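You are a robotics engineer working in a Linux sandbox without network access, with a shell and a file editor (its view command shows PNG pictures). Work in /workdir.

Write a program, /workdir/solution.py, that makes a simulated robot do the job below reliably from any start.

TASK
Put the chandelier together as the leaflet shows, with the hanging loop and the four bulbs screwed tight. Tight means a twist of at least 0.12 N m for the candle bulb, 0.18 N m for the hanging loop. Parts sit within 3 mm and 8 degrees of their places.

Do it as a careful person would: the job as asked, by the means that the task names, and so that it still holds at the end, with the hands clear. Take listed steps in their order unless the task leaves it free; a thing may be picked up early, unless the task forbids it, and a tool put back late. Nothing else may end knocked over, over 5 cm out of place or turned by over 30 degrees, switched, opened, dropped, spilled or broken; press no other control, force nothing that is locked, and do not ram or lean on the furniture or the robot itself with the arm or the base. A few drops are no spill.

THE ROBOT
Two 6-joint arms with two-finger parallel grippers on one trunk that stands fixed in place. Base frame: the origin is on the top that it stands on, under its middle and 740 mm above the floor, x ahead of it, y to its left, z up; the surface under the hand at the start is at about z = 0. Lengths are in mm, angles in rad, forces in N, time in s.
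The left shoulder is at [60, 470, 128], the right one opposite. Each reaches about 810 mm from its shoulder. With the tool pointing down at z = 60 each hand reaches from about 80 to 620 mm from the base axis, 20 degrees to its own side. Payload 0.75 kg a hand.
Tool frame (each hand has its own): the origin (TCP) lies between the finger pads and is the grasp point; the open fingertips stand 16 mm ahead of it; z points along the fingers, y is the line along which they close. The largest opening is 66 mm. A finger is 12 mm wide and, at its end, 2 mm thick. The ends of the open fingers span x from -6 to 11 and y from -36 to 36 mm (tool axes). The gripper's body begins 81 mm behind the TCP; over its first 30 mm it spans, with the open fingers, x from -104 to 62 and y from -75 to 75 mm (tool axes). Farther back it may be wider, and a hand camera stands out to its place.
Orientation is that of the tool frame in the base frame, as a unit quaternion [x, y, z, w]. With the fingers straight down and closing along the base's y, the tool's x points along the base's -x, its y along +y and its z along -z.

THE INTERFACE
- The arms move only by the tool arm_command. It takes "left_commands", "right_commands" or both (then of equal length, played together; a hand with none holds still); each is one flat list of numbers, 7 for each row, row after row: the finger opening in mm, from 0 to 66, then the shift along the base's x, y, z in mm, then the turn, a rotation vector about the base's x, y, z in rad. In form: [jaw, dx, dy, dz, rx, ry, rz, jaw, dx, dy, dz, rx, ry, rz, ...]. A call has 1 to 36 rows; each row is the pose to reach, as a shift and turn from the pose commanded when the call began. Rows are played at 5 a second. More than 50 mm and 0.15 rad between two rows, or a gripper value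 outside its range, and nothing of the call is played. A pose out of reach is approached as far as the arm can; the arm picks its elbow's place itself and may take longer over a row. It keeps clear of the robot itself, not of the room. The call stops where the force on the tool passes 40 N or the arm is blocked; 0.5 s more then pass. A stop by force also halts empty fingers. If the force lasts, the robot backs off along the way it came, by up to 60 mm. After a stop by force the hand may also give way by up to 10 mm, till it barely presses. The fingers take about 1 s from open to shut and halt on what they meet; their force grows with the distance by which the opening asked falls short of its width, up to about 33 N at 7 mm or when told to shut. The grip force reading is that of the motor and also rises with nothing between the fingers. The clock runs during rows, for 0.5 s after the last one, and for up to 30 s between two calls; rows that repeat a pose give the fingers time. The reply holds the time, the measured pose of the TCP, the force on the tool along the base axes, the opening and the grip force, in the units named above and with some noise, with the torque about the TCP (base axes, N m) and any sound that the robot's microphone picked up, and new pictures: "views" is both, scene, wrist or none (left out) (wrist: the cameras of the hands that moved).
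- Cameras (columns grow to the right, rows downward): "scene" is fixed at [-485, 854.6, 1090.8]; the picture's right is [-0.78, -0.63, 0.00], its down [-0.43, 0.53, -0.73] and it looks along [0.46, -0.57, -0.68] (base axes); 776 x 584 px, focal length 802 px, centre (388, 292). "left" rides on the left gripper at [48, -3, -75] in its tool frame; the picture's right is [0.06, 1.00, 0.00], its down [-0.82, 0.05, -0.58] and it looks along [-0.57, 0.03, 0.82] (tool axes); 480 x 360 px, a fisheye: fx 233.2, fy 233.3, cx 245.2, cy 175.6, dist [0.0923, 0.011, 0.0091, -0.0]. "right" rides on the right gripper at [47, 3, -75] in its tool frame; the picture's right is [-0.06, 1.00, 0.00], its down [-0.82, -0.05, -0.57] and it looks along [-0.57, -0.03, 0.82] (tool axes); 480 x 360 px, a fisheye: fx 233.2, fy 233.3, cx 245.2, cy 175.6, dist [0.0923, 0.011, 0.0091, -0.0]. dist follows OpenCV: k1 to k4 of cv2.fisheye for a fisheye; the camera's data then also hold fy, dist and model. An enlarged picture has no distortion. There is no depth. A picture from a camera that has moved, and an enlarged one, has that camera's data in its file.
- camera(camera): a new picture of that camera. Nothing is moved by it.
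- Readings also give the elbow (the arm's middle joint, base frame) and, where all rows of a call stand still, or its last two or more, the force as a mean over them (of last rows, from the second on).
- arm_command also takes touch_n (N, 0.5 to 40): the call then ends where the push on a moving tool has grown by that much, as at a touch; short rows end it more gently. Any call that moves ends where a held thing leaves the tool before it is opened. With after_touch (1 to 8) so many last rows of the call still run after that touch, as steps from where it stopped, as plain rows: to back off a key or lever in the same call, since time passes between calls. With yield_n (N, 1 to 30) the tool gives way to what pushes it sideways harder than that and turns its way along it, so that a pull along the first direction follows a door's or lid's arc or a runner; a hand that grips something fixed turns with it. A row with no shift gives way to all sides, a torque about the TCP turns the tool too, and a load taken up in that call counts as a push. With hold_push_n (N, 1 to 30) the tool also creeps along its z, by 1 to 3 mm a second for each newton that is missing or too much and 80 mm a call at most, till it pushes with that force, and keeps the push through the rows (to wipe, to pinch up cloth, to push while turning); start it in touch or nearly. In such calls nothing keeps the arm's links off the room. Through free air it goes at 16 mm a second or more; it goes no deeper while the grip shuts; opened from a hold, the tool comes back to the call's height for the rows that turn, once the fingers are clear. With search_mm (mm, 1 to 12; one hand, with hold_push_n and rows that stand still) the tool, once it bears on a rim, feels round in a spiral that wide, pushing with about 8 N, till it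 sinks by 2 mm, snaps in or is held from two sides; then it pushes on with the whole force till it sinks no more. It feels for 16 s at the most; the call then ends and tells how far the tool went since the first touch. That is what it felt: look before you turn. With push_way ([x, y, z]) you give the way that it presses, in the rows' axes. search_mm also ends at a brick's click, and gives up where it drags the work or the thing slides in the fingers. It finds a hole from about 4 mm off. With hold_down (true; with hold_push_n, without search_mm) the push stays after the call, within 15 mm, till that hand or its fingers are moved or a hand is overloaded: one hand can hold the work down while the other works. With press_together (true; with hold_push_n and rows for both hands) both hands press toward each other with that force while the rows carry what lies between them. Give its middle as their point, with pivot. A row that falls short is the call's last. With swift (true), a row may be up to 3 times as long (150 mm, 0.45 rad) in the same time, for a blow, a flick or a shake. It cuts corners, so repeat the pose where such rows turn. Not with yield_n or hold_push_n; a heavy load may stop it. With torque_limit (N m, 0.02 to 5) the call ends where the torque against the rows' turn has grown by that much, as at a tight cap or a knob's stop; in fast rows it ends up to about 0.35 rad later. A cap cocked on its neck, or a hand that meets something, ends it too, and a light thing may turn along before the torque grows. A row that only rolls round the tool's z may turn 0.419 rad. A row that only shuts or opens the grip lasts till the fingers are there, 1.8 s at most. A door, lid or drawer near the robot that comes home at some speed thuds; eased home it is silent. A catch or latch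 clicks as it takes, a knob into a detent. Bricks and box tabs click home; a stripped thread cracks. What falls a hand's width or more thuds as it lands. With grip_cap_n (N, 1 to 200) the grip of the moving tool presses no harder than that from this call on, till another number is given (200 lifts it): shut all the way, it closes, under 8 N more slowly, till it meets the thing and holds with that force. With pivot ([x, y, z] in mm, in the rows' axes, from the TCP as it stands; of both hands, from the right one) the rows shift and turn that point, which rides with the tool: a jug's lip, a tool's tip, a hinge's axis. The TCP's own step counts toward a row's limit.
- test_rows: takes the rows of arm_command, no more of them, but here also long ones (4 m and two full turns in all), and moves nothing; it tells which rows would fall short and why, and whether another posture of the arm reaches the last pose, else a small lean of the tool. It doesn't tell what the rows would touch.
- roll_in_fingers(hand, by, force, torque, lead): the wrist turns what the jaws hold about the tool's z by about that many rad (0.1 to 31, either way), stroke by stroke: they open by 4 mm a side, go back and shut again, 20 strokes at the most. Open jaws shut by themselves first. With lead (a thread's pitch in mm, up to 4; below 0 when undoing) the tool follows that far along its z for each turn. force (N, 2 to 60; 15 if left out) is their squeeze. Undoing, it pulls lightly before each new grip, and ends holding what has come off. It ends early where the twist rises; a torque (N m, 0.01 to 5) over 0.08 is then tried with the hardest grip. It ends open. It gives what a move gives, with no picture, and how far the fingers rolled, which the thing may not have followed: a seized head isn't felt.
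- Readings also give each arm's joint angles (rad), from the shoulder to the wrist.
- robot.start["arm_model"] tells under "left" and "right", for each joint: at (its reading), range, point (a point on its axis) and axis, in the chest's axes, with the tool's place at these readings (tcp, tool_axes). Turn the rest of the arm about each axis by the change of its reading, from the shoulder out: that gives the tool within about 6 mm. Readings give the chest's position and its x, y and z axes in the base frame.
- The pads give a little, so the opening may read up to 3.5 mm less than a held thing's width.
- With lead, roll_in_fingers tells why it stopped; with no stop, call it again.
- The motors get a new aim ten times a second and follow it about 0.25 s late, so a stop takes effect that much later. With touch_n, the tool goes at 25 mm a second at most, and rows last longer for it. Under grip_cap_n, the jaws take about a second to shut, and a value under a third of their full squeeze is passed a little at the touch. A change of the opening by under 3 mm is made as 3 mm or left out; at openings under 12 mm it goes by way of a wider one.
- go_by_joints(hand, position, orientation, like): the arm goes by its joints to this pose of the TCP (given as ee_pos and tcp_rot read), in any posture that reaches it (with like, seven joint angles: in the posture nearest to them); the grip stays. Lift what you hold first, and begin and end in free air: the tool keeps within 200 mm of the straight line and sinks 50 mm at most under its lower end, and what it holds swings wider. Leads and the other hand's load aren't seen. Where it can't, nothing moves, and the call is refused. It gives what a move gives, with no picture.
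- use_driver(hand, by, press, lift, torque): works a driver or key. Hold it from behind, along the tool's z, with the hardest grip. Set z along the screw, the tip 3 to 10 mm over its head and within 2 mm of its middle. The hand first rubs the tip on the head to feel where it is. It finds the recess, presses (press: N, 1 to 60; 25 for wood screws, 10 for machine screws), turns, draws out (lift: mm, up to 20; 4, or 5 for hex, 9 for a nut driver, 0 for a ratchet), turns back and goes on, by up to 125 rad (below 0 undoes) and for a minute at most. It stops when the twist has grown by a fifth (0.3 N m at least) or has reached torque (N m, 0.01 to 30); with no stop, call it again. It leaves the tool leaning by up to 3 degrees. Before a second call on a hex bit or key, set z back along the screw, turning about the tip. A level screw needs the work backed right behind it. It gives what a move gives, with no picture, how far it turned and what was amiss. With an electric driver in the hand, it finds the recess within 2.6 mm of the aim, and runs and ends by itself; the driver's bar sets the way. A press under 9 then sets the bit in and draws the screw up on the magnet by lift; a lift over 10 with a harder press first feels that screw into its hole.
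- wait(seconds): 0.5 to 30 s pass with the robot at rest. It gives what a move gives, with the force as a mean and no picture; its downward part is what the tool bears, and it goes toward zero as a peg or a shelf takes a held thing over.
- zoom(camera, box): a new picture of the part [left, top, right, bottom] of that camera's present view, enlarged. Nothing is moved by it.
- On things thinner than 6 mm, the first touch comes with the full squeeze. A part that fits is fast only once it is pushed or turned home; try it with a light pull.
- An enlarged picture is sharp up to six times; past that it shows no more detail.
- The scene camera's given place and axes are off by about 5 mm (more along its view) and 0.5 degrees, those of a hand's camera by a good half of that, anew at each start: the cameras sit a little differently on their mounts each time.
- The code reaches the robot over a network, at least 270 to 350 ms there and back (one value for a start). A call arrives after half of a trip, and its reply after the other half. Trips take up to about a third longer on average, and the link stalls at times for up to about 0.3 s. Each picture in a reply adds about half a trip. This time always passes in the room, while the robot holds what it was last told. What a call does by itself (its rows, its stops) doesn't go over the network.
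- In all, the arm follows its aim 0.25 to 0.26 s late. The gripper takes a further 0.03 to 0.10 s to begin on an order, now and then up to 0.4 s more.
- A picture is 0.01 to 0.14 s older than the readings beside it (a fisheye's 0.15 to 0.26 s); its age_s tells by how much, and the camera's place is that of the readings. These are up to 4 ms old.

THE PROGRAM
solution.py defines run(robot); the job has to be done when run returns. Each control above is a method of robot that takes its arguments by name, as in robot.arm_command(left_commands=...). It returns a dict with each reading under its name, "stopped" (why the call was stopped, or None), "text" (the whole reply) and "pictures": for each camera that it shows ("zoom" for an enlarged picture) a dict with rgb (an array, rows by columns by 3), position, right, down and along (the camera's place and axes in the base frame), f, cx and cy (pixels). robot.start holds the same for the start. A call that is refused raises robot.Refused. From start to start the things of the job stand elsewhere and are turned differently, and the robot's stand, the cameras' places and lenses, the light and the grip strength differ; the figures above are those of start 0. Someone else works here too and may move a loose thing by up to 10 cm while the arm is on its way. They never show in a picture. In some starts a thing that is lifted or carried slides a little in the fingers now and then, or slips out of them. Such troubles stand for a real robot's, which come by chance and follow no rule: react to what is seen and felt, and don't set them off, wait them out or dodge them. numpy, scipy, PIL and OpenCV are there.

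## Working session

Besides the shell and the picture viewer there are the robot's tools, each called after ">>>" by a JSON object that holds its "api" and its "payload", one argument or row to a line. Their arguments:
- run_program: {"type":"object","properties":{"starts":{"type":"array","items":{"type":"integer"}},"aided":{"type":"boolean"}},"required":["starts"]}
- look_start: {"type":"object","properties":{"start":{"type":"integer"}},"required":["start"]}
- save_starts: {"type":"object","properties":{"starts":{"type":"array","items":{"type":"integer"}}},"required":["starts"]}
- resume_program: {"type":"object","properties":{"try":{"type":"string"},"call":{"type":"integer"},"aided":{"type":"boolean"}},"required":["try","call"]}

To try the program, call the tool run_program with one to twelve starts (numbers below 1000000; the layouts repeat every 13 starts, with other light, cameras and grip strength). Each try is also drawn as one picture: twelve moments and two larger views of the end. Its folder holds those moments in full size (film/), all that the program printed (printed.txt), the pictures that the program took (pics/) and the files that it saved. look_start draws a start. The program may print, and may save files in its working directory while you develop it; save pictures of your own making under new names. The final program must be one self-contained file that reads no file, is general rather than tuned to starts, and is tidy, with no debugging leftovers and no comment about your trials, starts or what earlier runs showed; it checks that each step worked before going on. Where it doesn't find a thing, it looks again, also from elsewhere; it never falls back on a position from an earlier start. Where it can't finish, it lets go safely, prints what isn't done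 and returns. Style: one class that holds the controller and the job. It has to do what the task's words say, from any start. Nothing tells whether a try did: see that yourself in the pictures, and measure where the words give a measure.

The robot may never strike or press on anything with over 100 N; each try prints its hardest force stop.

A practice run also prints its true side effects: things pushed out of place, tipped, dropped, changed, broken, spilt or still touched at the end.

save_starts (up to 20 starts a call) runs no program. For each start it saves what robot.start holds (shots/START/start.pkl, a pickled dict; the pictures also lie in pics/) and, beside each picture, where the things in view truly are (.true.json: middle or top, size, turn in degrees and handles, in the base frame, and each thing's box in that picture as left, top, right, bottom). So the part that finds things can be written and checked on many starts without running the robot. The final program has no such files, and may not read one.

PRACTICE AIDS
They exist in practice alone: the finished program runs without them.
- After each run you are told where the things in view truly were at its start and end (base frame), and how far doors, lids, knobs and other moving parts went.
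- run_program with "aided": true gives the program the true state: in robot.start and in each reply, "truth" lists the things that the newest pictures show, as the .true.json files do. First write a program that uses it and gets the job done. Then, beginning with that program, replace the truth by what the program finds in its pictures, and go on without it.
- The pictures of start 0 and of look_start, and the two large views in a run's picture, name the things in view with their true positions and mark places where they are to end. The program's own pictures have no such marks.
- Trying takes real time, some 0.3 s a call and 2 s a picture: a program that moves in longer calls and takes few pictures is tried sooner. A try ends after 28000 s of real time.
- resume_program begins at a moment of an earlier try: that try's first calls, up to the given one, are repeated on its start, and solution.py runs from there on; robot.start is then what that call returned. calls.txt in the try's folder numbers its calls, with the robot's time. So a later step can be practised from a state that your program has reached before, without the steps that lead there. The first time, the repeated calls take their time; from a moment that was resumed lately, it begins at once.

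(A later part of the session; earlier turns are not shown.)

View /workdir/tmp/a.png

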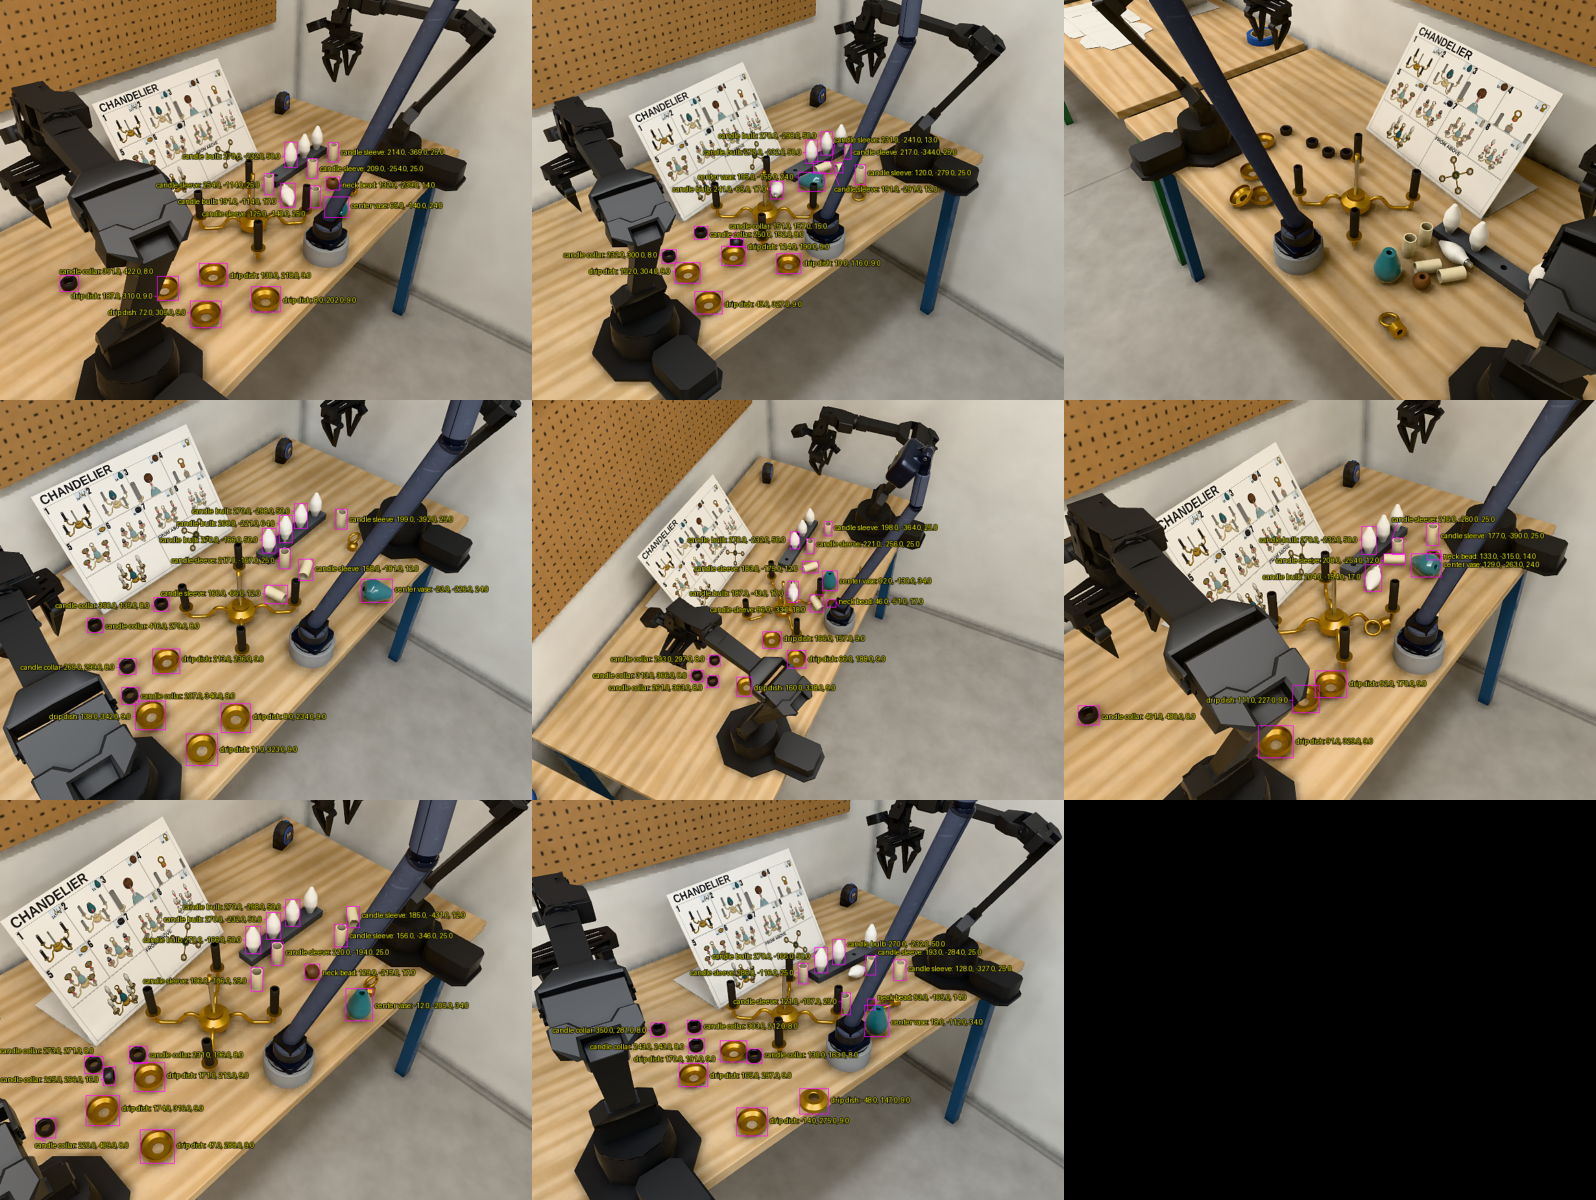

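```bash
cd /workdir && ls && wc -l src/* core.py && cat build.sh && sed -n 1,330p core.py
```

```text
__pycache__
build.sh
calls.py
core.py
dev_plain.py
devfull.py
devlog.py
devrun.py
devx.py
dv.py
e1.py
fit.py
jq.py
mont.py
old
ov.py
pics
plot.py
pr.sh
rd.py
replay.py
runs
shots
show.sh
solution.py
src
start0
stats.py
sub.py
tmp
viz.py
   112 src/p1_geometry.py
   146 src/p2_shapes.py
   262 src/p3_pictures.py
    37 src/p4_const.py
   279 src/p5_estimate.py
   249 src/p6_motion.py
    95 src/p7_survey.py
   395 src/p8_handle.py
   151 src/p9_job.py
  1726 core.py
  3452 total
#!/bin/bash
cd /workdir; cat src/p[0-9]_*.py > core.py
"""Puts the chandelier together with two arms and their hand cameras.

Every picture is matched against models of the parts. One Kalman filter turns the matches into the
places of the parts, their places in the fingers, and the errors of the joints and camera mounts.
Poses are 4 x 4 matrices in the base frame; lengths are in mm and angles in rad.
"""
from types import SimpleNamespace as Record

import cv2
import numpy as np
from scipy.linalg import block_diag
from scipy.ndimage import maximum_filter1d
from scipy.spatial.transform import Rotation

UP = np.array([0.0, 0.0, 1.0])


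# ---------------------------------------------------------------- Poses

def turn(vector):
    return Rotation.from_rotvec(vector).as_matrix()


def turn_vector(matrix):
    return Rotation.from_matrix(matrix).as_rotvec()


def unit(vectors):
    return vectors / np.linalg.norm(vectors, axis=-1, keepdims=True)


def pose(position=(0, 0, 0), axes=np.eye(3)):
    matrix = np.eye(4)
    matrix[:3, :3], matrix[:3, 3] = axes, position
    return matrix


def inverse(matrix):
    return pose(-matrix[:3, 3] @ matrix[:3, :3], matrix[:3, :3].T)


def apply(matrix, points):
    return np.asarray(points) @ matrix[:3, :3].T + matrix[:3, 3]


def raised(matrix, height):
    return pose(height * UP) @ matrix


def drawn_back(tool, height):
    """The tool drawn back along its fingers till it has risen by this height."""
    return tool @ pose(height / tool[2, 2] * UP)


def nudged(matrix, twist):
    """The pose shifted by twist[:3] and turned about its own origin by twist[3:]."""
    return pose(matrix[:3, 3] + twist[:3], turn(twist[3:]) @ matrix[:3, :3])


def difference(a, b):
    """The twist that takes pose b to pose a."""
    return np.r_[a[:3, 3] - b[:3, 3], turn_vector(a[:3, :3] @ b[:3, :3].T)]


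def line(start, goal, step, swing=0.1):
    """Evenly spaced poses from start to goal, the start left out."""
    twist = difference(goal, start)
    count = int(max(np.linalg.norm(twist[:3]) / step, np.linalg.norm(twist[3:]) / swing)) + 1
    return [nudged(start, twist * (k + 1) / count) for k in range(count)]


def carry(lever):
    """Maps the twist of a point to that of another point on the same body, 'lever' away."""
    matrix = np.eye(6)
    matrix[:3, 3:] = np.cross(np.eye(3), lever).T
    return matrix


def hand_axes(heading, lean):
    """Tool axes with the camera facing 'heading' and the fingers leaning that way from straight down."""
    return turn(heading * UP) @ turn([0, -lean, 0]) @ np.diag([-1.0, 1.0, -1.0])


def alignment(heading, other):
    """From 1 for two headings along one line down to a quarter for those that cross well."""
    return max(np.cos(heading - other) ** 2, 0.25)


def forward(arm, joints):
    """The tool's pose at these joint angles, its Jacobian and a point on each joint's axis."""
    link, axes, points = np.eye(4), [], []
    for point, axis, rotation in zip(arm.points, arm.axes, turn(arm.axes * (joints - arm.at)[:, None])):
        axes.append(link[:3, :3] @ axis)
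        points.append(apply(link, point))
        link = link @ pose(point - rotation @ point, rotation)
    tool, axes, points = link @ arm.home, np.array(axes), np.array(points)
    return tool, np.vstack([np.cross(axes, tool[:3, 3] - points).T, axes.T]), points


def solve(arm, tool, joints):
    """The joint angles for this pose of the tool, in the posture nearest to the given ones."""
    weights = np.array([1, 1, 1, 200, 200, 200])
    for _ in range(40):
        reached, jacobian, _ = forward(arm, joints)
        miss, jacobian = weights * difference(tool, reached), weights[:, None] * jacobian
        if np.linalg.norm(miss) < 0.01:
            break
        step = np.linalg.solve(jacobian.T @ jacobian + 4 * np.eye(6), jacobian.T @ miss)
        joints = joints + step * min(1, 0.4 / np.abs(step).max())
    return joints


# ---------------------------------------------------------------- Shapes

def turned(material, section, place=np.eye(4)):
    """A piece that is round about its z. The section is a loop of (radius, height, sharp edge)."""
    section = np.array(section, float)
    corners, sharp = section[:, :2], section[:, 2] > 0
    sides = np.roll(corners, -1, axis=0) - corners
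    normals = unit(sides[:, ::-1] * [1, -1])
    before = np.roll(normals, 1, axis=0)
    outward = (before + normals) / (1 + (before * normals).sum(1, keepdims=True))
    middle = (corners[:, 1].min() + corners[:, 1].max()) / 2
    around = np.arange(8) * np.pi / 4
    rims = [(corners[:, 0].max() * np.cos(a), corners[:, 0].max() * np.sin(a), z)
            for a in around for z in (corners[:, 1].min(), corners[:, 1].max())]
    return Record(material=material, place=place, rims=np.array(rims), corners=corners, sharp=sharp, sides=sides, normals=normals,
                  core=corners - 0.15 * outward * np.where(corners[:, :1] > 0, 1, [0, 1]), middle=middle * UP,
                  size=np.linalg.norm(corners - [0, middle], axis=1).max())


def hides(piece, points, eye):
    """Which of the points the piece hides from the eye, all in the piece's own axes."""
    way = eye - points
    (r, z), (dr, dz) = piece.core.T, (np.roll(piece.core, -1, axis=0) - piece.core).T
    dz = np.where(np.abs(dz) < 1e-3, 1e-3, dz)
    rise = np.where(np.abs(way[:, 2:]) < 1e-2, 1e-2, way[:, 2:])
    slant = way[:, :2] / rise
    level = points[:, None, :2] + slant[:, None] * (z - points[:, 2:])[..., None]
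    drift = slant[:, None] * dz[:, None]
    a = (drift ** 2).sum(-1) - dr ** 2 + 1e-12
    b = (level * drift).sum(-1) - r * dr
    square = b ** 2 - a * ((level ** 2).sum(-1) - r ** 2)
    hidden = np.zeros(len(points), bool)
    for sign in (-1, 1):
        share = (sign * np.sqrt(np.maximum(square, 0)) - b) / a
        ahead = (z + share * dz - points[:, 2:]) / rise
        hidden |= ((square > 0) & (share >= 0) & (share <= 1) & (ahead > 0) & (ahead < 1)).any(1)
    return hidden


def outline(piece, eye, spacing):
    """The edges that the eye sees, in the piece's own axes: points, their outward normals square
    to the line of sight, and whether the background lies beyond them."""
    distance, heading = np.hypot(eye[0], eye[1]), np.arctan2(eye[1], eye[0])
    lean = distance * piece.normals[:, 0]
    offset = (piece.normals * (piece.corners - [0, eye[2]])).sum(1)
    rows = []
    for i, (r, z) in enumerate(piece.corners):
        if r > 0:
            count = int(np.clip(2 * np.pi * r / spacing, 12, 120))
            angle = (np.arange(count) + 0.5) * 2 * np.pi / count
            faces = [lean[k] * np.cos(angle) > offset[k] for k in (i - 1, i)]
            convex = piece.sides[i - 1] @ piece.normals[i] > 0
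            angle = angle[(faces[0] != faces[1]) & convex | faces[0] & faces[1] & piece.sharp[i]]
            rim = [r, z, *(piece.normals[i - 1] + piece.normals[i]), 0, 1, 0]
            rows += [[a, *rim] for a in angle]
        if lean[i] > abs(offset[i]):
            count = int(np.linalg.norm(piece.sides[i]) / spacing + 0.5)
            angle, flank = np.arccos(offset[i] / lean[i]), [*piece.normals[i], piece.sides[i, 0], 0, piece.sides[i, 1]]
            rows += [[a, *(piece.corners[i] + (k + 0.5) / count * piece.sides[i]), *flank]
                     for k in range(count) for a in (-angle, angle)]
    angle, r, z, out_r, out_z, way_r, way_around, way_z = np.reshape(rows, (-1, 8)).T[..., None]
    radial = np.hstack([np.cos(angle + heading), np.sin(angle + heading), 0 * angle])
    points = r * radial + z * UP
    normals = unit(np.cross(points - eye, way_r * radial + way_around * np.cross(UP, radial) + way_z * UP))
    normals *= np.where((normals * (out_r * radial + out_z * UP)).sum(1, keepdims=True) < 0, -1, 1)
    seen = ~hides(piece, points, eye)
    points, normals = points[seen], normals[seen]
    return points, normals, ~hides(piece, eye + 3 * (points + 0.6 * normals - eye), eye)


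ROD, POSTS = pose(), [pose((88.39 * x, 88.39 * y, 0)) for x, y in ((1, 1), (-1, 1), (-1, -1), (1, -1))]
SHOULDER, POST_TOP, ROD_TOP = 42.0, 113.0, 150.7
HUB = turned("brass", [(0, 0, 0), (27, 0, 0), (33.3, 10, 1), (33.3, 25.5, 1), (19, 36, 0), (20, 36, 1),
                       (20, SHOULDER, 1), (0, SHOULDER, 0)])
POST = [(0, SHOULDER, 0), (9.5, SHOULDER, 1), (9.5, POST_TOP - 1, 0), (8.5, POST_TOP, 0), (7.2, POST_TOP, 0),
        (6.2, POST_TOP - 1, 1), (6.2, POST_TOP - 15, 0), (0, POST_TOP - 15, 0)]
FLANGE = [(0, SHOULDER - 3, 0), (16, SHOULDER - 3, 1), (16, SHOULDER, 1), (0, SHOULDER, 0)]
RING = [(16 + 3.45 * np.cos(a), 3.45 * np.sin(a), 0) for a in np.arange(12) * np.pi / 6]
PIECES = {
    "frame": [HUB, *[turned("black", POST, place) for place in POSTS],
              *[turned("brass", FLANGE, place) for place in POSTS],
              turned(None, [(0, SHOULDER, 0), (5, SHOULDER, 0), (5, 138, 0), (0, 138, 0)]),
              turned("brass", [(0, 138, 0), (5, 138, 1), (5, ROD_TOP - 1.5, 1), (3.9, ROD_TOP, 1), (0, ROD_TOP, 0)])],
    "vase": [turned("teal", [(5.5, 0, 0), (18, 0, 0), (24.3, 8, 0), (27.2, 16, 0), (27.1, 26, 0), (24.4, 38, 0),
                             (18.7, 52, 0), (13, 68, 1), (6.5, 68, 1), (5.5, 67, 1)])],
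    "bead": [turned("brown", [(5.5, 0, 0), (11, 0, 0), (15.9, 5, 0), (17.3, 11, 0), (17.3, 17, 0), (15.9, 23, 0),
                              (11, 28, 1), (6.6, 28, 1), (5.5, 26.9, 1)])],
    "loop": [turned("brass", [(0, 0, 0), (13.4, 0, 1), (13.4, 15, 1), (8, 20, 1), (0, 20, 0)]),
             turned("brass", RING, pose((0, 0, 36), turn([np.pi / 2, 0, 0])))],
    "dish": [turned("brass", [(10.2, 0, 0), (21.5, 0, 1), (29, 7.5, 1), (29, 17, 1), (27.8, 17, 0), (27.8, 8.5, 1),
                              (21, 2.3, 1), (10.2, 2.3, 0)])],
    "collar": [turned("black", [(10.1, 0, 0), (15, 0, 0), (16.2, 2.3, 0), (16.2, 13.7, 0), (15, 16, 1), (11, 16, 1),
                                (10.1, 15.1, 1)])],
    "sleeve": [turned("cream", [(10.6, 0, 0), (13, 0, 1), (13, 50, 1), (10.6, 50, 1)])],
    "bulb": [turned("white", [(0, 13.5, 0), (8.8, 13.5, 1), (10.6, 21.4, 0), (14.9, 31.4, 0), (16.8, 36.4, 0),
                              (17.5, 43.4, 0), (16.3, 59.4, 0), (10.8, 73.4, 0), (4.6, 86.3, 0), (2.5, 88, 0), (0, 88, 0)]),
             turned("white", [(0, 0, 0), (3, 0, 0), (5.65, 2.5, 0), (5.65, 13.5, 0), (0, 13.5, 0)])],
}
COUNTS = {"bulb": 4, "vase": 1, "dish": 4, "loop": 1, "bead": 1, "collar": 4, "sleeve": 4}
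IN_RACK = 6.0

# How each kind is held: its width, the height on it that is gripped, where that lies in the tool's axes,
# the force, and how far above its seat it is let go. The collar's keeps the fingertips out of the dish.
GRIPS = {
    "vase": Record(width=54.4, height=23, point=(2, 0, 10), force=25, drop=1),
    "bead": Record(width=34.6, height=14, point=(2, 0, 7), force=25, drop=1),
    "loop": Record(width=26.8, height=10, point=(0.5, 0, 10.5), force=30, drop=-1),
    "dish": Record(width=58.0, height=12, point=(2, 0, 7.5), force=22, drop=1),
    "collar": Record(width=32.4, height=10, point=(2, 0, 9.5), force=25, drop=10),
    "sleeve": Record(width=26.0, height=34, point=(2, 0, 4), force=15, drop=1),
    "bulb": Record(width=35.0, height=45, point=(0.5, 0, 4), force=22, drop=-1),
    "post": Record(width=19.0, height=90, point=(2, 0, 4), force=20, drop=0),
}

# The threads: the height of the part when it is screwed home, the pitch, and in N m the rise of the twist
# that ends a stroke and the twist that the part is then given, well over the 0.18 and 0.12 asked for.
THREADS = {"loop": Record(home=138.2, pitch=1.5, stop=0.25, twist=0.34),
           "bulb": Record(home=99.0, pitch=2.54, stop=0.17, twist=0.22)}

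# The leaflet's steps: the kind of part, the rod or post, the height where it enters, the height where it rests.
STEPS = ([(kind, ROD, ROD_TOP, rest) for kind, rest in (("vase", 42), ("bead", 110), ("loop", 145.7))]
         + [(kind, post, POST_TOP, rest) for kind, rest in (("dish", 42.3), ("collar", 45), ("sleeve", 61), ("bulb", 106.3))
            for post in POSTS])
LEAFLET = Record(width=420.0, length=297.0, slope=np.radians(50))

# A cone around a finger, from its tip backward, for when the other hand's camera sees it.
FINGER_CONE = turned(None, [(0, 0, 0), (6, 0, 0), (26, 76, 0), (0, 76, 0)])

# The outline of a finger as its camera sees it, in the tool's axes, with y counted from its face.
FINGER = np.array([(12.8, 18, -14), (7.2, 3.2, 16), (7.2, 0, 16), (-2.25, 0, 16), (-21.1, 5.4, -34)])


def finger_outline(side, opening):
    return (FINGER + [0, opening / 2, 0]) * [1, side, 1]


def behind_fingers(points, eye, opening):
    """Which of the points a finger hides from the eye, all in the tool's axes."""
    rays, hidden = unit(points - eye), np.zeros(len(points), bool)
    for side in (-1, 1):
        corners = finger_outline(side, opening) - eye
        borders = side * unit(np.cross(corners[[1, 3, 4]], corners[[0, 2, 3]]))
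        hidden |= (rays @ borders.T > -0.012).all(1) & (side * points[:, 1] > opening / 2 - 3)
    return hidden


# ---------------------------------------------------------------- Pictures

CELL = 2.0
TABLE = np.mgrid[-90:520:CELL, -600:600:CELL, 0:1][..., 0].transpose(1, 2, 0)


def above(value, limit, width):
    """A soft threshold that goes from 0 to 1 within 'width' on either side of the limit."""
    return np.clip(0.5 + (value - limit) / (2 * width), 0, 1)


def lens(data):
    """The lens of a picture, with the camera's pose as the robot reads it."""
    axes = Rotation.from_matrix(np.column_stack([data["right"], data["down"], data["along"]])).as_matrix()
    return Record(pose=pose(data["position"], axes), size=np.array(data["rgb"].shape[1::-1]),
                  focal=np.array([data["f"], data.get("fy", data["f"])], float),
                  centre=np.array([data["cx"], data["cy"]]) - 0.5,
                  bend=np.r_[data["dist"][::-1], 1] if data.get("model") == "fisheye" else None)


def project(picture, points):
    local = (np.asarray(points, float) - picture.pose[:3, 3]) @ picture.pose[:3, :3]
    if picture.bend is None:
        return local[..., :2] / np.maximum(local[..., 2:], 1e-3) * picture.focal + picture.centre
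    off = np.maximum(np.linalg.norm(local[..., :2], axis=-1, keepdims=True), 1e-9)
    angle = np.arctan2(off, local[..., 2:])
    bent = angle * np.polyval(picture.bend, np.minimum(angle, 1.4) ** 2)
    return local[..., :2] / off * bent * picture.focal + picture.centre


def ground(picture, pixels, height=0.0):
    """Where the rays of these pixels meet a level plane."""
    flat = (np.asarray(pixels, float) - picture.centre) / picture.focal
    if picture.bend is not None:
        bent = angle = np.maximum(np.linalg.norm(flat, axis=-1, keepdims=True), 1e-9)
        for _ in range(8):
            angle = bent / np.polyval(picture.bend, angle ** 2)
        flat = flat / bent * np.tan(angle)
    rays = np.concatenate([flat, np.ones_like(flat[..., :1])], -1) @ picture.pose[:3, :3].T
    return picture.pose[:3, 3] + rays * (height - picture.pose[2, 3]) / np.minimum(rays[..., 2:], -1e-3)


def inside(picture, pixels, margin=4):
    return ((pixels >= margin) & (pixels <= picture.size - 1 - margin)).all(-1)


def sample(image, pixels):
    flat = np.asarray(pixels, np.float32).reshape(-1, 2)
    block = np.resize(flat, (len(flat) // 1024 + 1, 1024, 2))
    values = cv2.remap(image, block, None, cv2.INTER_LINEAR, borderMode=cv2.BORDER_REPLICATE)
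    return values.reshape(-1, *image.shape[2:])[:len(flat)].reshape(*pixels.shape[:-1], *image.shape[2:])


def sort_colours(picture, rgb, wood):
    """Gives the picture a map of each material. Colours are taken relative to the table's wood,
    which is looked for near the colour it had before; that colour is returned."""
    rgb = np.asarray(rgb, np.float32)
    picture.tones = np.sqrt(cv2.GaussianBlur(rgb, (0, 0), 0.7) + 8) * 16
    across, down = (cv2.Sobel(picture.tones, cv2.CV_32F, *order, scale=1 / 8) for order in ((1, 0), (0, 1)))
    slopes = (across + 1j * down) ** 2
    picture.grain = slopes.sum(2) / (np.abs(slopes).sum(2) + 25)
    logs = np.log(cv2.GaussianBlur(rgb, (0, 0), 0.9) + 12)
    colour = np.dstack([logs[..., 0] - logs[..., 1], logs[..., 1] - logs[..., 2], logs[..., 1]])
    grid = np.mgrid[2:picture.size[0]:6, 2:picture.size[1]:6].reshape(2, -1).T
    x, y, _ = ground(picture, grid).T
    samples = colour[grid[:, 1], grid[:, 0]][(x > -60) & (x < 480) & (np.abs(y) < 560)]
    wood, widths = (np.array([0.19, 0.33, 5.0]), (0.12, 0.07, 0.04)) if wood is None else (wood, (0.06, 0.04))
    for width in widths:
        alike = (np.abs(samples - wood) < [width, 2 * width, 0.7]).all(1)
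        if alike.sum() > 200:
            wood = np.median(samples[alike], axis=0)
    red, yellow, light = np.moveaxis(colour - wood.astype(np.float32), -1, 0)
```

```bash
cd /workdir && sed -n 330,720p core.py
```

```text
    red, yellow, light = np.moveaxis(colour - wood.astype(np.float32), -1, 0)
    pure_red, pure_yellow = red + 0.11 * light, yellow + 0.35 * light
    lit, pale = above(light, -1.15, 0.2), above(-pure_red, 0.04, 0.02) * above(red, -0.24, 0.04)
    picture.materials = {
        "black": above(-light, 0.95, 0.3) * above(-yellow, -0.8, 0.2),
        "brass": above(pure_yellow, 0.3, 0.18) * lit * above(0.06 * yellow - red, -0.17, 0.04),
        "cream": pale * lit * above(pure_yellow, -0.15, 0.05),
        "white": pale * above(light, -0.5, 0.2) * above(-pure_yellow, 0.09, 0.04),
        "teal": above(-red, 0.17, 0.08) * above(yellow - 0.3 * red, -0.36, 0.06) * above(-light, -0.05, 0.15),
        "brown": (above(pure_red - 0.04 * yellow, 0.07, 0.03) * above(light, -1.45, 0.2)
                  * above(-pure_yellow, -0.65, 0.2)),
    }
    return wood


def edge_points(picture, material, points, normals, outer):
    """Edge points with their pixels, their normals in the picture, and their 'gain': how many
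    pixels each moves along that normal for a millimetre along each base axis."""
    pixels = project(picture, points)
    slopes = np.stack([project(picture, points + 0.05 * axis) - pixels for axis in np.eye(3)], 1) / 0.05
    across = np.linalg.solve(slopes.transpose(0, 2, 1) @ slopes + 1e-9 * np.eye(2),
                             slopes.transpose(0, 2, 1) @ normals[..., None])[..., 0]
    scale = 1 / np.maximum(np.linalg.norm(across, axis=1, keepdims=True), 1e-9)
    return Record(material=material, points=points, pixels=pixels, normals=across * scale,
                  gains=normals * scale, outer=outer)


def piece_edges(picture, piece, place, hidden=None, spacing=2.5):
    """The edges of a piece at this place. Those for which hidden(points) holds are left out."""
    eye = apply(inverse(place), picture.pose[:3, 3])
    spacing *= np.linalg.norm(eye - piece.middle) / picture.focal[0]
    points, normals, outer = outline(piece, eye, spacing)
    points, normals = apply(place, points), normals @ place[:3, :3].T
    seen = np.ones(len(points), bool) if hidden is None else inside(picture, project(picture, points)) & ~hidden(points)
    return edge_points(picture, piece.material, points[seen], normals[seen], outer[seen])


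def finger_edges(picture, tool, side, opening):
    corners, points, normals = apply(tool, finger_outline(side, opening)), [], []
    for start, count in ((0, 14), (2, 6), (3, 14)):
        way = corners[start + 1] - corners[start]
        points.append(corners[start] + (np.arange(count)[:, None] + 0.8) / (count + 0.6) * way)
        normals.append(side * unit(np.cross(points[-1] - picture.pose[:3, 3], way)))
    points, normals = np.vstack(points), np.vstack(normals)
    seen = inside(picture, project(picture, points))
    return edge_points(picture, "black", points[seen], normals[seen], np.ones(seen.sum(), bool))


def across_edges(image, edges, reach):
    """The image along each edge's normal, pixel by pixel, smoothed along the edge."""
    line = edges.pixels[:, None] + np.arange(-reach, reach + 1)[:, None] * edges.normals[:, None]
    aside = edges.normals[:, None, ::-1] * [1.2, -1.2]
    return sum(sample(image, line + k * aside) for k in (-1, 0, 1)) / 3


def measure(picture, edges, reach):
    """Looks for the edges up to 'reach' pixels from where they are expected. Gives the share of the
    outline that was found, and the normal equations for a twist about the edges' middle."""
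    span, rows = int(reach * 1.42) + 4, np.arange(len(edges.pixels))
    tones = across_edges(picture.tones, edges, span + 1)
    slope = np.linalg.norm(tones[:, 2:] - tones[:, :-2], axis=-1) / 2
    material = across_edges(picture.materials[edges.material], edges, span + 3)
    within, beyond = np.maximum(material[:, 1:-5], material[:, 2:-4]), (material[:, 5:-1] + material[:, 6:]) / 2
    deeper = maximum_filter1d(material, 7, axis=1, origin=3)[:, 2:-4]
    likeness = np.where(edges.outer[:, None], np.clip(np.maximum(within, 0.6 * deeper) - beyond, 0, 1),
                        0.6 * np.maximum(within, beyond))
    evidence = slope / (slope + 4) * (0.2 + 0.8 * likeness)

    steps = np.arange(-reach, reach + 0.1, 0.5 if reach < 4 else 1)
    shifts = np.stack(np.meshgrid(steps, steps), -1).reshape(-1, 2)
    part, whole = np.modf(shifts @ edges.normals.T + span)
    scores = (evidence[rows, whole.astype(int)] * (1 - part) + evidence[rows, whole.astype(int) + 1] * part).mean(1)
    shift = shifts[np.argmax(scores * (1 - 0.15 * (shifts ** 2).sum(1) / reach ** 2))]

    before, here, after = slope[:, :-2], slope[:, 1:-1], slope[:, 2:]
    offsets = np.arange(1 - span, span) + np.clip((after - before) / np.maximum(4 * here - 2 * (before + after), 1e-6),
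                                                  -0.5, 0.5)
    merit = np.where((here > before) & (here >= after), evidence[:, 1:-1], 0)
    merit = merit * np.exp(-0.35 * (offsets - (edges.normals @ shift)[:, None]) ** 2)
    offsets, merit = offsets[rows, merit.argmax(1)], merit.max(1)
    trust = np.clip((merit - 0.08) / 0.4, 0, 1) * np.where(edges.outer, 1, 0.4)
    for _ in range(3):
        weights = trust / (1 + ((offsets - edges.normals @ shift) / 0.7) ** 2)
        weighted = edges.normals.T * weights
        shift = np.linalg.solve(weighted @ edges.normals + 0.1 * np.eye(2), weighted @ offsets + 0.1 * shift)
    found = (np.abs(offsets - edges.normals @ shift) < 1.2) & (merit > 0.25)

    # All edges of a piece share errors: of its model, and of how far its colour bleeds outward.
    middle = edges.points.mean(0)
    pixel = np.linalg.norm(middle - picture.pose[:3, 3]) / picture.focal[0]
    shared = np.diag(np.r_[[0.05 + 0.12 * pixel] * 3, [0.012] * 3, 0.25 + 0.08 / pixel] ** 2)
    design = np.column_stack([edges.gains, np.cross(edges.points - middle, edges.gains), edges.outer])
    weighted = design.T * weights / 0.5 ** 2
    discount = np.linalg.inv(np.eye(7) + weighted @ design @ shared)
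    return Record(share=np.average(found, weights=1 + edges.outer), middle=middle, shift=shift,
                  matrix=(discount @ weighted @ design)[:6, :6], vector=(discount @ weighted @ offsets)[:6])


def share_found(fits):
    """The share of a body's outline that these fits of its pieces found close to where it was expected."""
    counts = np.array([fit.edges.outer.sum() for fit in fits])
    return counts @ [fit.share * (np.abs(fit.shift).max() < 2.5) for fit in fits] / max(counts.sum(), 1)


def overall(shares):
    """One share for several pictures. The best of them counts most."""
    return (np.mean(shares, axis=0) + np.max(shares, axis=0)) / 2


def presence(picture, piece, stance, tile=60):
    """For each pixel, how well colour and edges fit the piece with its middle there, standing in
    this stance. It is NaN where the picture cannot tell."""
    layers = picture.materials[piece.material], picture.grain.real, picture.grain.imag
    middle, scores = apply(stance, piece.middle), np.full(picture.size[::-1], np.nan, np.float32)
    for left, top in np.mgrid[:picture.size[0]:tile, :picture.size[1]:tile].reshape(2, -1).T:
        pixel = np.array([left, top]) + tile // 2
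        spot = ground(picture, pixel, middle[2])
        distance = np.linalg.norm(spot - picture.pose[:3, 3])
        if not 2.5 * piece.size < distance < 2.5 * picture.focal[0]:
            continue
        half = int(1.5 * piece.size * picture.focal[0] / distance) + 10
        first, last = np.maximum([top - half, left - half], 0), np.array([top, left]) + tile + half
        window = np.s_[first[0]:last[0], first[1]:last[1]]
        scores[top:top + tile, left:left + tile] = 0
        if (layers[0][window] > 0.4).sum() < 12:
            continue
        edges = piece_edges(picture, piece, pose(spot - middle) @ stance, spacing=1.5)
        kernels = np.zeros((3, 2 * half + 1, 2 * half + 1), np.float32)
        depth = max(1.5, 1.5 * picture.focal[0] / distance)
        weights = np.where(edges.outer, 1, 0.6)
        grain = (edges.normals @ [1, 1j]) ** 2 * weights / weights.sum()
        inward = edges.outer / edges.outer.sum()
        for layer, offset, values in ((0, -depth, inward), (0, depth, -inward), (1, 0, grain.real), (2, 0, grain.imag)):
            cells = np.round(edges.pixels - pixel + offset * edges.normals).clip(-half, half).astype(int) + half
            np.add.at(kernels[layer], (cells[:, 1], cells[:, 0]), values)
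        colour, *sides = (cv2.filter2D(layer[window], -1, kernel, borderType=cv2.BORDER_CONSTANT)
                          for layer, kernel in zip(layers, kernels))
        patch = np.maximum(sum(sides), 0) * (0.3 + np.maximum(colour, 0))
        scores[top:top + tile, left:left + tile] = patch[top - first[0]:, left - first[1]:][:tile, :tile]
    return scores


def on_table(picture, image, height):
    """The image's values for the points at this height above the table; NaN where they are out of sight."""
    points, to_tool = TABLE + height * UP, picture.mount @ inverse(picture.pose)
    pixels = project(picture, points)
    hidden = behind_fingers(apply(to_tool, points.reshape(-1, 3)), picture.mount[:3, 3], picture.opening)
    return np.where(inside(picture, pixels, 12) & ~hidden.reshape(TABLE.shape[:2]), sample(image, pixels), np.nan)


def fused(maps):
    """The mean of maps of the table, held down where few of them have a value."""
    total = sum(cv2.dilate(np.nan_to_num(scores), np.ones((3, 3))) * np.isfinite(scores) for scores in maps)
    return total / (np.isfinite(maps).sum(0) + 0.7)


def best_pose(headings, scores_for):
    """The best score on the maps of the table that scores_for(heading) gives, and the pose there."""
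    best = (0, None)
    for heading in headings:
        scores = scores_for(heading)
        if scores.max() > best[0]:
            best = scores.max(), pose(TABLE.reshape(-1, 3)[scores.argmax()], turn(heading * UP))
    return best


def find_frame(picture):
    """The score and pose of the frame that best explains the picture's hub and posts."""
    maps = [np.nan_to_num(on_table(picture, presence(picture, piece, np.eye(4)), piece.middle[2]))
            for piece in PIECES["frame"][:2]]
    hub, post = [(scores + 2 * cv2.dilate(scores, np.ones((7, 7)))) / 3 for scores in maps]

    def scores_for(heading):
        shifts = [np.round(-turn(heading * UP)[:2] @ place[:3, 3] / CELL).astype(int) for place in POSTS]
        return (2 * hub + sum(np.roll(post, shift, axis=(0, 1)) for shift in shifts)) / 6

    return best_pose(np.radians(np.arange(-45, 45, 2)), scores_for)


def find_leaflet(pictures):
    """The score and pose of the middle of the leaflet's foot, with x pointing away from the reader."""
    white = fused([on_table(picture, picture.materials["white"], 0) for picture in pictures]).astype(np.float32)
    cells = np.mgrid[-130:131, -130:131].transpose(1, 2, 0) * CELL

    def scores_for(heading):
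        behind, aside = np.moveaxis(cells @ turn(heading * UP)[:2, :2], -1, 0)
        depth = np.minimum(behind, LEAFLET.width / 2 - np.abs(aside))
        kernel = np.sign(depth) * (np.abs(depth) < 15) * (behind < 60)
        return cv2.filter2D(white, -1, kernel / (kernel > 0).sum(), borderType=cv2.BORDER_CONSTANT) * (TABLE[..., 0] > 200)

    return best_pose(np.radians(np.arange(-40, 41, 2)), scores_for)
# ---------------------------------------------------------------- The robot

OPEN, SCREW_OPENING = 66.0, 54.0
STROKE = 4.0
REACH = 580.0
HEADINGS = np.radians(np.arange(0, 360, 10))
WANDER = 0.002
SLACK = np.array([5.0, 8.0, 7.0, 1.5, 1.5, 3.0]) / 1000
SCATTER = np.array([2.5, 4.0, 3.5, 2.0, 2.0, 2.5]) / 1000
LEANS = (0.0, 0.15, 0.3, 0.4, 0.5, 0.6, -0.2, -0.35, -0.5)

# Views of the frame (distance, swing, lean) and of an arm's half of the table (x, y, swing, lean).
FRAME_VIEWS = [(400, 0, 0.3), (330, 0.8, 0.25), (300, -0.7, 0.1), (360, -0.3, 0.4), (340, 0.4, 0.1), (430, 0.3, 0.45)]
TABLE_VIEWS = [(90, 220, -0.9, -0.1), (130, 330, -1.2, -0.3), (330, 420, -0.2, -0.1), (290, 300, 0, -0.1),
               (300, 200, 0.9, 0.15)]
SIDE_VIEWS = [(distance, swing, lean) for distance in (250, 320, 400) for swing in np.linspace(-1.6, 1.6, 17)
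              for lean in (0.2, 0.5, 0.8)]

# Balls (x, y, z, radius) that fill the hand, in the tool's axes; a finger's y counts from its face.
FINGER_BALLS = np.array([(0, 1.5, 13.5, 2.5), (5, 1.5, 13.5, 2.5), (-3, 3.5, 3, 4), (7, 3.5, 3, 4), (-6, 6, -10, 6),
                         (9, 6, -10, 6), (-9, 10, -30, 10), (12, 10, -30, 10), (-13, 14, -57, 15), (16, 14, -57, 15)])
HAND_BALLS = np.array([*[(x, y, -97, 17) for x in (-15, 15) for y in (-60, -30, 0, 30, 60)], (47, 0, -88, 17),
                       (-80, 0, -108, 28), (-50, 0, -120, 25), (0, 0, -130, 38), (0, 0, -170, 35), (0, 0, -200, 35)])

# Upright cylinders (x, y, radius, bottom, top) around the robot's leaning mast, and (radius, top) of an arm's foot.
MAST = [(0, 0, 47, -50, 60), (-8, 0, 40, 60, 140), (-35, 0, 28, 140, 230), (-65, 0, 28, 230, 330), (-95, 0, 28, 330, 430)]
FOOT = [(100, 22), (62, 160)]


class Setback(Exception):
    """A step did not work."""


class DeadEnd(Exception):
    """The job cannot be finished."""


class Assembler:
    """The controller and the job."""

    def __init__(self, robot):
        self.robot = robot
        self.spread = np.zeros((0, 0))
        self.bodies = []
        self.arms = [self.new_arm(name) for name in ("left", "right")]
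        self.frame = self.new_body("frame")
        self.parts = [self.new_body(kind) for kind, count in COUNTS.items() for _ in range(count)]
        self.loop = next(part for part in self.parts if part.kind == "loop")
        self.fixtures = MAST + [(*arm.points[1, :2], radius, -50, top) for arm in self.arms for radius, top in FOOT]
        self.leaflet, self.holes = None, []
        self.seats = [Record(kind=kind, parent=self.frame, place=place, entry=entry, rest=rest,
                             part=None, done=False, attempts=0) for kind, place, entry, rest in STEPS]
        self.read(robot.start)

    def other(self, arm):
        return self.arms[arm is self.arms[0]]

    # ------------------------------------------------------------ What is known, and how well

    def new_slot(self, deviations):
        slot = slice(len(self.spread), len(self.spread) + len(deviations))
        self.spread = np.pad(self.spread, (0, len(deviations)))
        self.spread[slot, slot] = np.diag(np.square(deviations))
        return slot

    def new_body(self, kind, parent=None, place=None, deviations=(0,) * 6):
        """A rigid thing. Its pose is relative to its parent, and None while it is not found."""
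        self.bodies.append(Record(kind=kind, parent=parent, pose=place, slot=self.new_slot(deviations),
                                  seen=0, last=None, tried=[], puts=0))
        return self.bodies[-1]

    def new_arm(self, name):
        """An arm. Its errors are six lasting joint offsets, six passing ones, and its foot's shift."""
        start, used = self.robot.start, [0, 1, 3, 4, 5, 6]
        model, chest = start["arm_model"][name], np.array(start["chest position"])
        arm = Record(kind="hand", name=name, used=used, at=np.array(model["at"])[used],
                     limits=np.array(model["range"])[used], points=np.array(model["point"])[used] + chest,
                     axes=unit(np.array(model["axis"])[used]),
                     home=pose(model["tcp"] + chest, Rotation.from_matrix(np.transpose(model["tool_axes"])).as_matrix()),
                     errors=np.zeros(15), slot=self.new_slot([0.035] * 6 + [WANDER] * 6 + [3] * 3),
                     order=OPEN, load=None, wood=None, slack=SLACK.copy(), lag=np.r_[np.zeros(12), 0.02, 0.02],
                     lag_spread=np.diag(np.r_[3, 3, 6, [0.015] * 3, 2 * SCATTER, 0.01, 0.01] ** 2))
        arm.aim, arm.joints, arm.joints_seen = arm.home, arm.at, arm.at
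        self.learn_lag(arm, arm.at)
        arm.lens = lens(start["pictures"][name])
        arm.mount = inverse(arm.home) @ arm.lens.pose
        arm.camera = self.new_body("camera", arm, arm.mount, [3] * 3 + [0.006] * 3)
        return arm

    def read(self, reply):
        for arm in self.arms:
            joints = np.array(reply[arm.name + "_joint angles"])[arm.used]
            tool, jacobian, _ = forward(arm, joints)
            lever = jacobian[:3]
            arm.joints = joints + lever.T @ np.linalg.solve(lever @ lever.T + 300 ** 2 * np.eye(3),
                                                            reply[arm.name + "_ee_pos"] - tool[:3, 3])
            arm.opening = reply[arm.name + "_gripper_width"]
        return reply

    def locate(self, body):
        """A body's pose in the base frame, and the twist that each entry of the state gives it."""
        change = np.zeros((6, len(self.spread)))
        if body is None:
            return np.eye(4), change
        if body.kind == "hand":
            tool, jacobian, _ = forward(body, body.joints + body.errors[:6] + body.errors[6:12])
            change[:, body.slot] = np.hstack([jacobian, jacobian, np.eye(6, 3)])
            return pose(body.errors[12:]) @ tool, change
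        parent, parent_change = self.locate(body.parent)
        place = parent @ body.pose
        change[:, body.slot] = np.kron(np.eye(2), parent[:3, :3])
        return place, change + carry(place[:3, 3] - parent[:3, 3]) @ parent_change

    def where(self, body):
        return self.locate(body)[0]

    def known(self):
        return [body for body in [self.frame, *self.parts] if body.pose is not None]

    def correct(self, step):
        for arm in self.arms:
            arm.errors = arm.errors + step[arm.slot]
        for body in self.bodies:
            if body.pose is not None:
                body.pose = nudged(body.pose, step[body.slot])

    def doubt(self, body, deviations):
        self.spread[body.slot, body.slot] += np.diag(np.square(deviations))

    def assume(self, body, parent, place, deviations):
        """Puts a body at a pose relative to a parent and forgets what was known of it."""
        body.parent, body.pose = parent, place
        self.spread[body.slot], self.spread[:, body.slot] = 0, 0
        self.doubt(body, deviations)

    def let_errors_wander(self, arm):
        """The passing errors of the joints fade as the arm moves, and new ones take their place."""
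        moved, arm.joints_seen = np.abs(arm.joints - arm.joints_seen), arm.joints
        kept = np.exp(-moved.max() / 1.5) * (1 - 0.03 * np.minimum(moved / 0.002, 1))
        index = np.arange(6, 12) + arm.slot.start
        arm.errors[6:12] *= kept
        self.spread[index] *= kept[:, None]
        self.spread[:, index] *= kept
        self.spread[index, index] += (1 - kept ** 2) * WANDER ** 2

    # ------------------------------------------------------------ Seeing

    def take_picture(self, arm, target=None, radius=None):
        """A picture from this hand; with a target, an enlarged one of that radius around it."""
        if target is None:
            data = self.robot.camera(camera=arm.name)["pictures"][arm.name]
        else:
            view = arm.lens
            view.pose = self.where(arm.camera)
            half = np.clip(radius * view.focal[0] / np.linalg.norm(target - view.pose[:3, 3]), 45, 175)
            middle = np.clip(project(view, target), half, view.size - half)
            data = self.robot.zoom(camera=arm.name, box=[int(v) for v in (*middle - half, *middle + half)])
            data = data["pictures"]["zoom"]
        picture = lens(data)
        arm.joints = solve(arm, picture.pose @ inverse(arm.mount), arm.joints)
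        for hand in self.arms:
            self.let_errors_wander(hand)
        picture.arm, picture.joints, picture.opening, picture.maps = arm, arm.joints, arm.opening, {}
        picture.pose, picture.mount = self.where(arm.camera), arm.camera.pose
        arm.wood = sort_colours(picture, data["rgb"], arm.wood)
        return picture

    def hidden(self, picture, pieces, own, points):
        """Which of the points are hidden by the fingers, or by a piece other than their own."""
        arm, eye = picture.arm, picture.pose[:3, 3]
        to_tool = arm.camera.pose @ inverse(picture.pose)
        hidden, rays = behind_fingers(apply(to_tool, points), apply(to_tool, eye), arm.opening), unit(points - eye)
        for entry in pieces:
            if entry is not own:
                near = ~hidden & (np.linalg.norm(np.cross(rays, entry.middle - eye), axis=1) < entry.piece.size)
                if near.any():
                    hidden[near] = hides(entry.piece, apply(entry.back, points[near]), apply(entry.back, eye))
        return hidden

    def pieces_in_view(self, picture):
        other, pieces = self.other(picture.arm), []
        fingers = [Record(**{**vars(FINGER_CONE), "place": pose((2.5, side * (other.opening / 2 + 2), 17),
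                                                                turn([np.pi + 0.2 * side, 0, 0]))}) for side in (-1, 1)]
        for body in [*self.known(), other]:
            whole, change = self.locate(body)
            for piece in PIECES.get(body.kind, fingers):
                place = whole @ piece.place
                middle = apply(place, piece.middle)
                depth = (middle - picture.pose[:3, 3]) @ picture.pose[:3, 2]
                if depth > 10 and inside(picture, project(picture, middle), -piece.size * picture.focal[0] / depth):
                    pieces.append(Record(body=body, piece=piece, place=place, back=inverse(place), middle=middle,
                                         origin=whole[:3, 3], change=change))
        return pieces

    def observe(self, picture, spread, reach):
        """Measures each piece that should be in the picture, as far around as its place is in doubt."""
        arm = picture.arm
        picture.pose, camera_change = self.locate(arm.camera)
        eye, pieces = picture.pose[:3, 3], self.pieces_in_view(picture)
        wanted = [(entry.body, entry.origin, entry.change,
```

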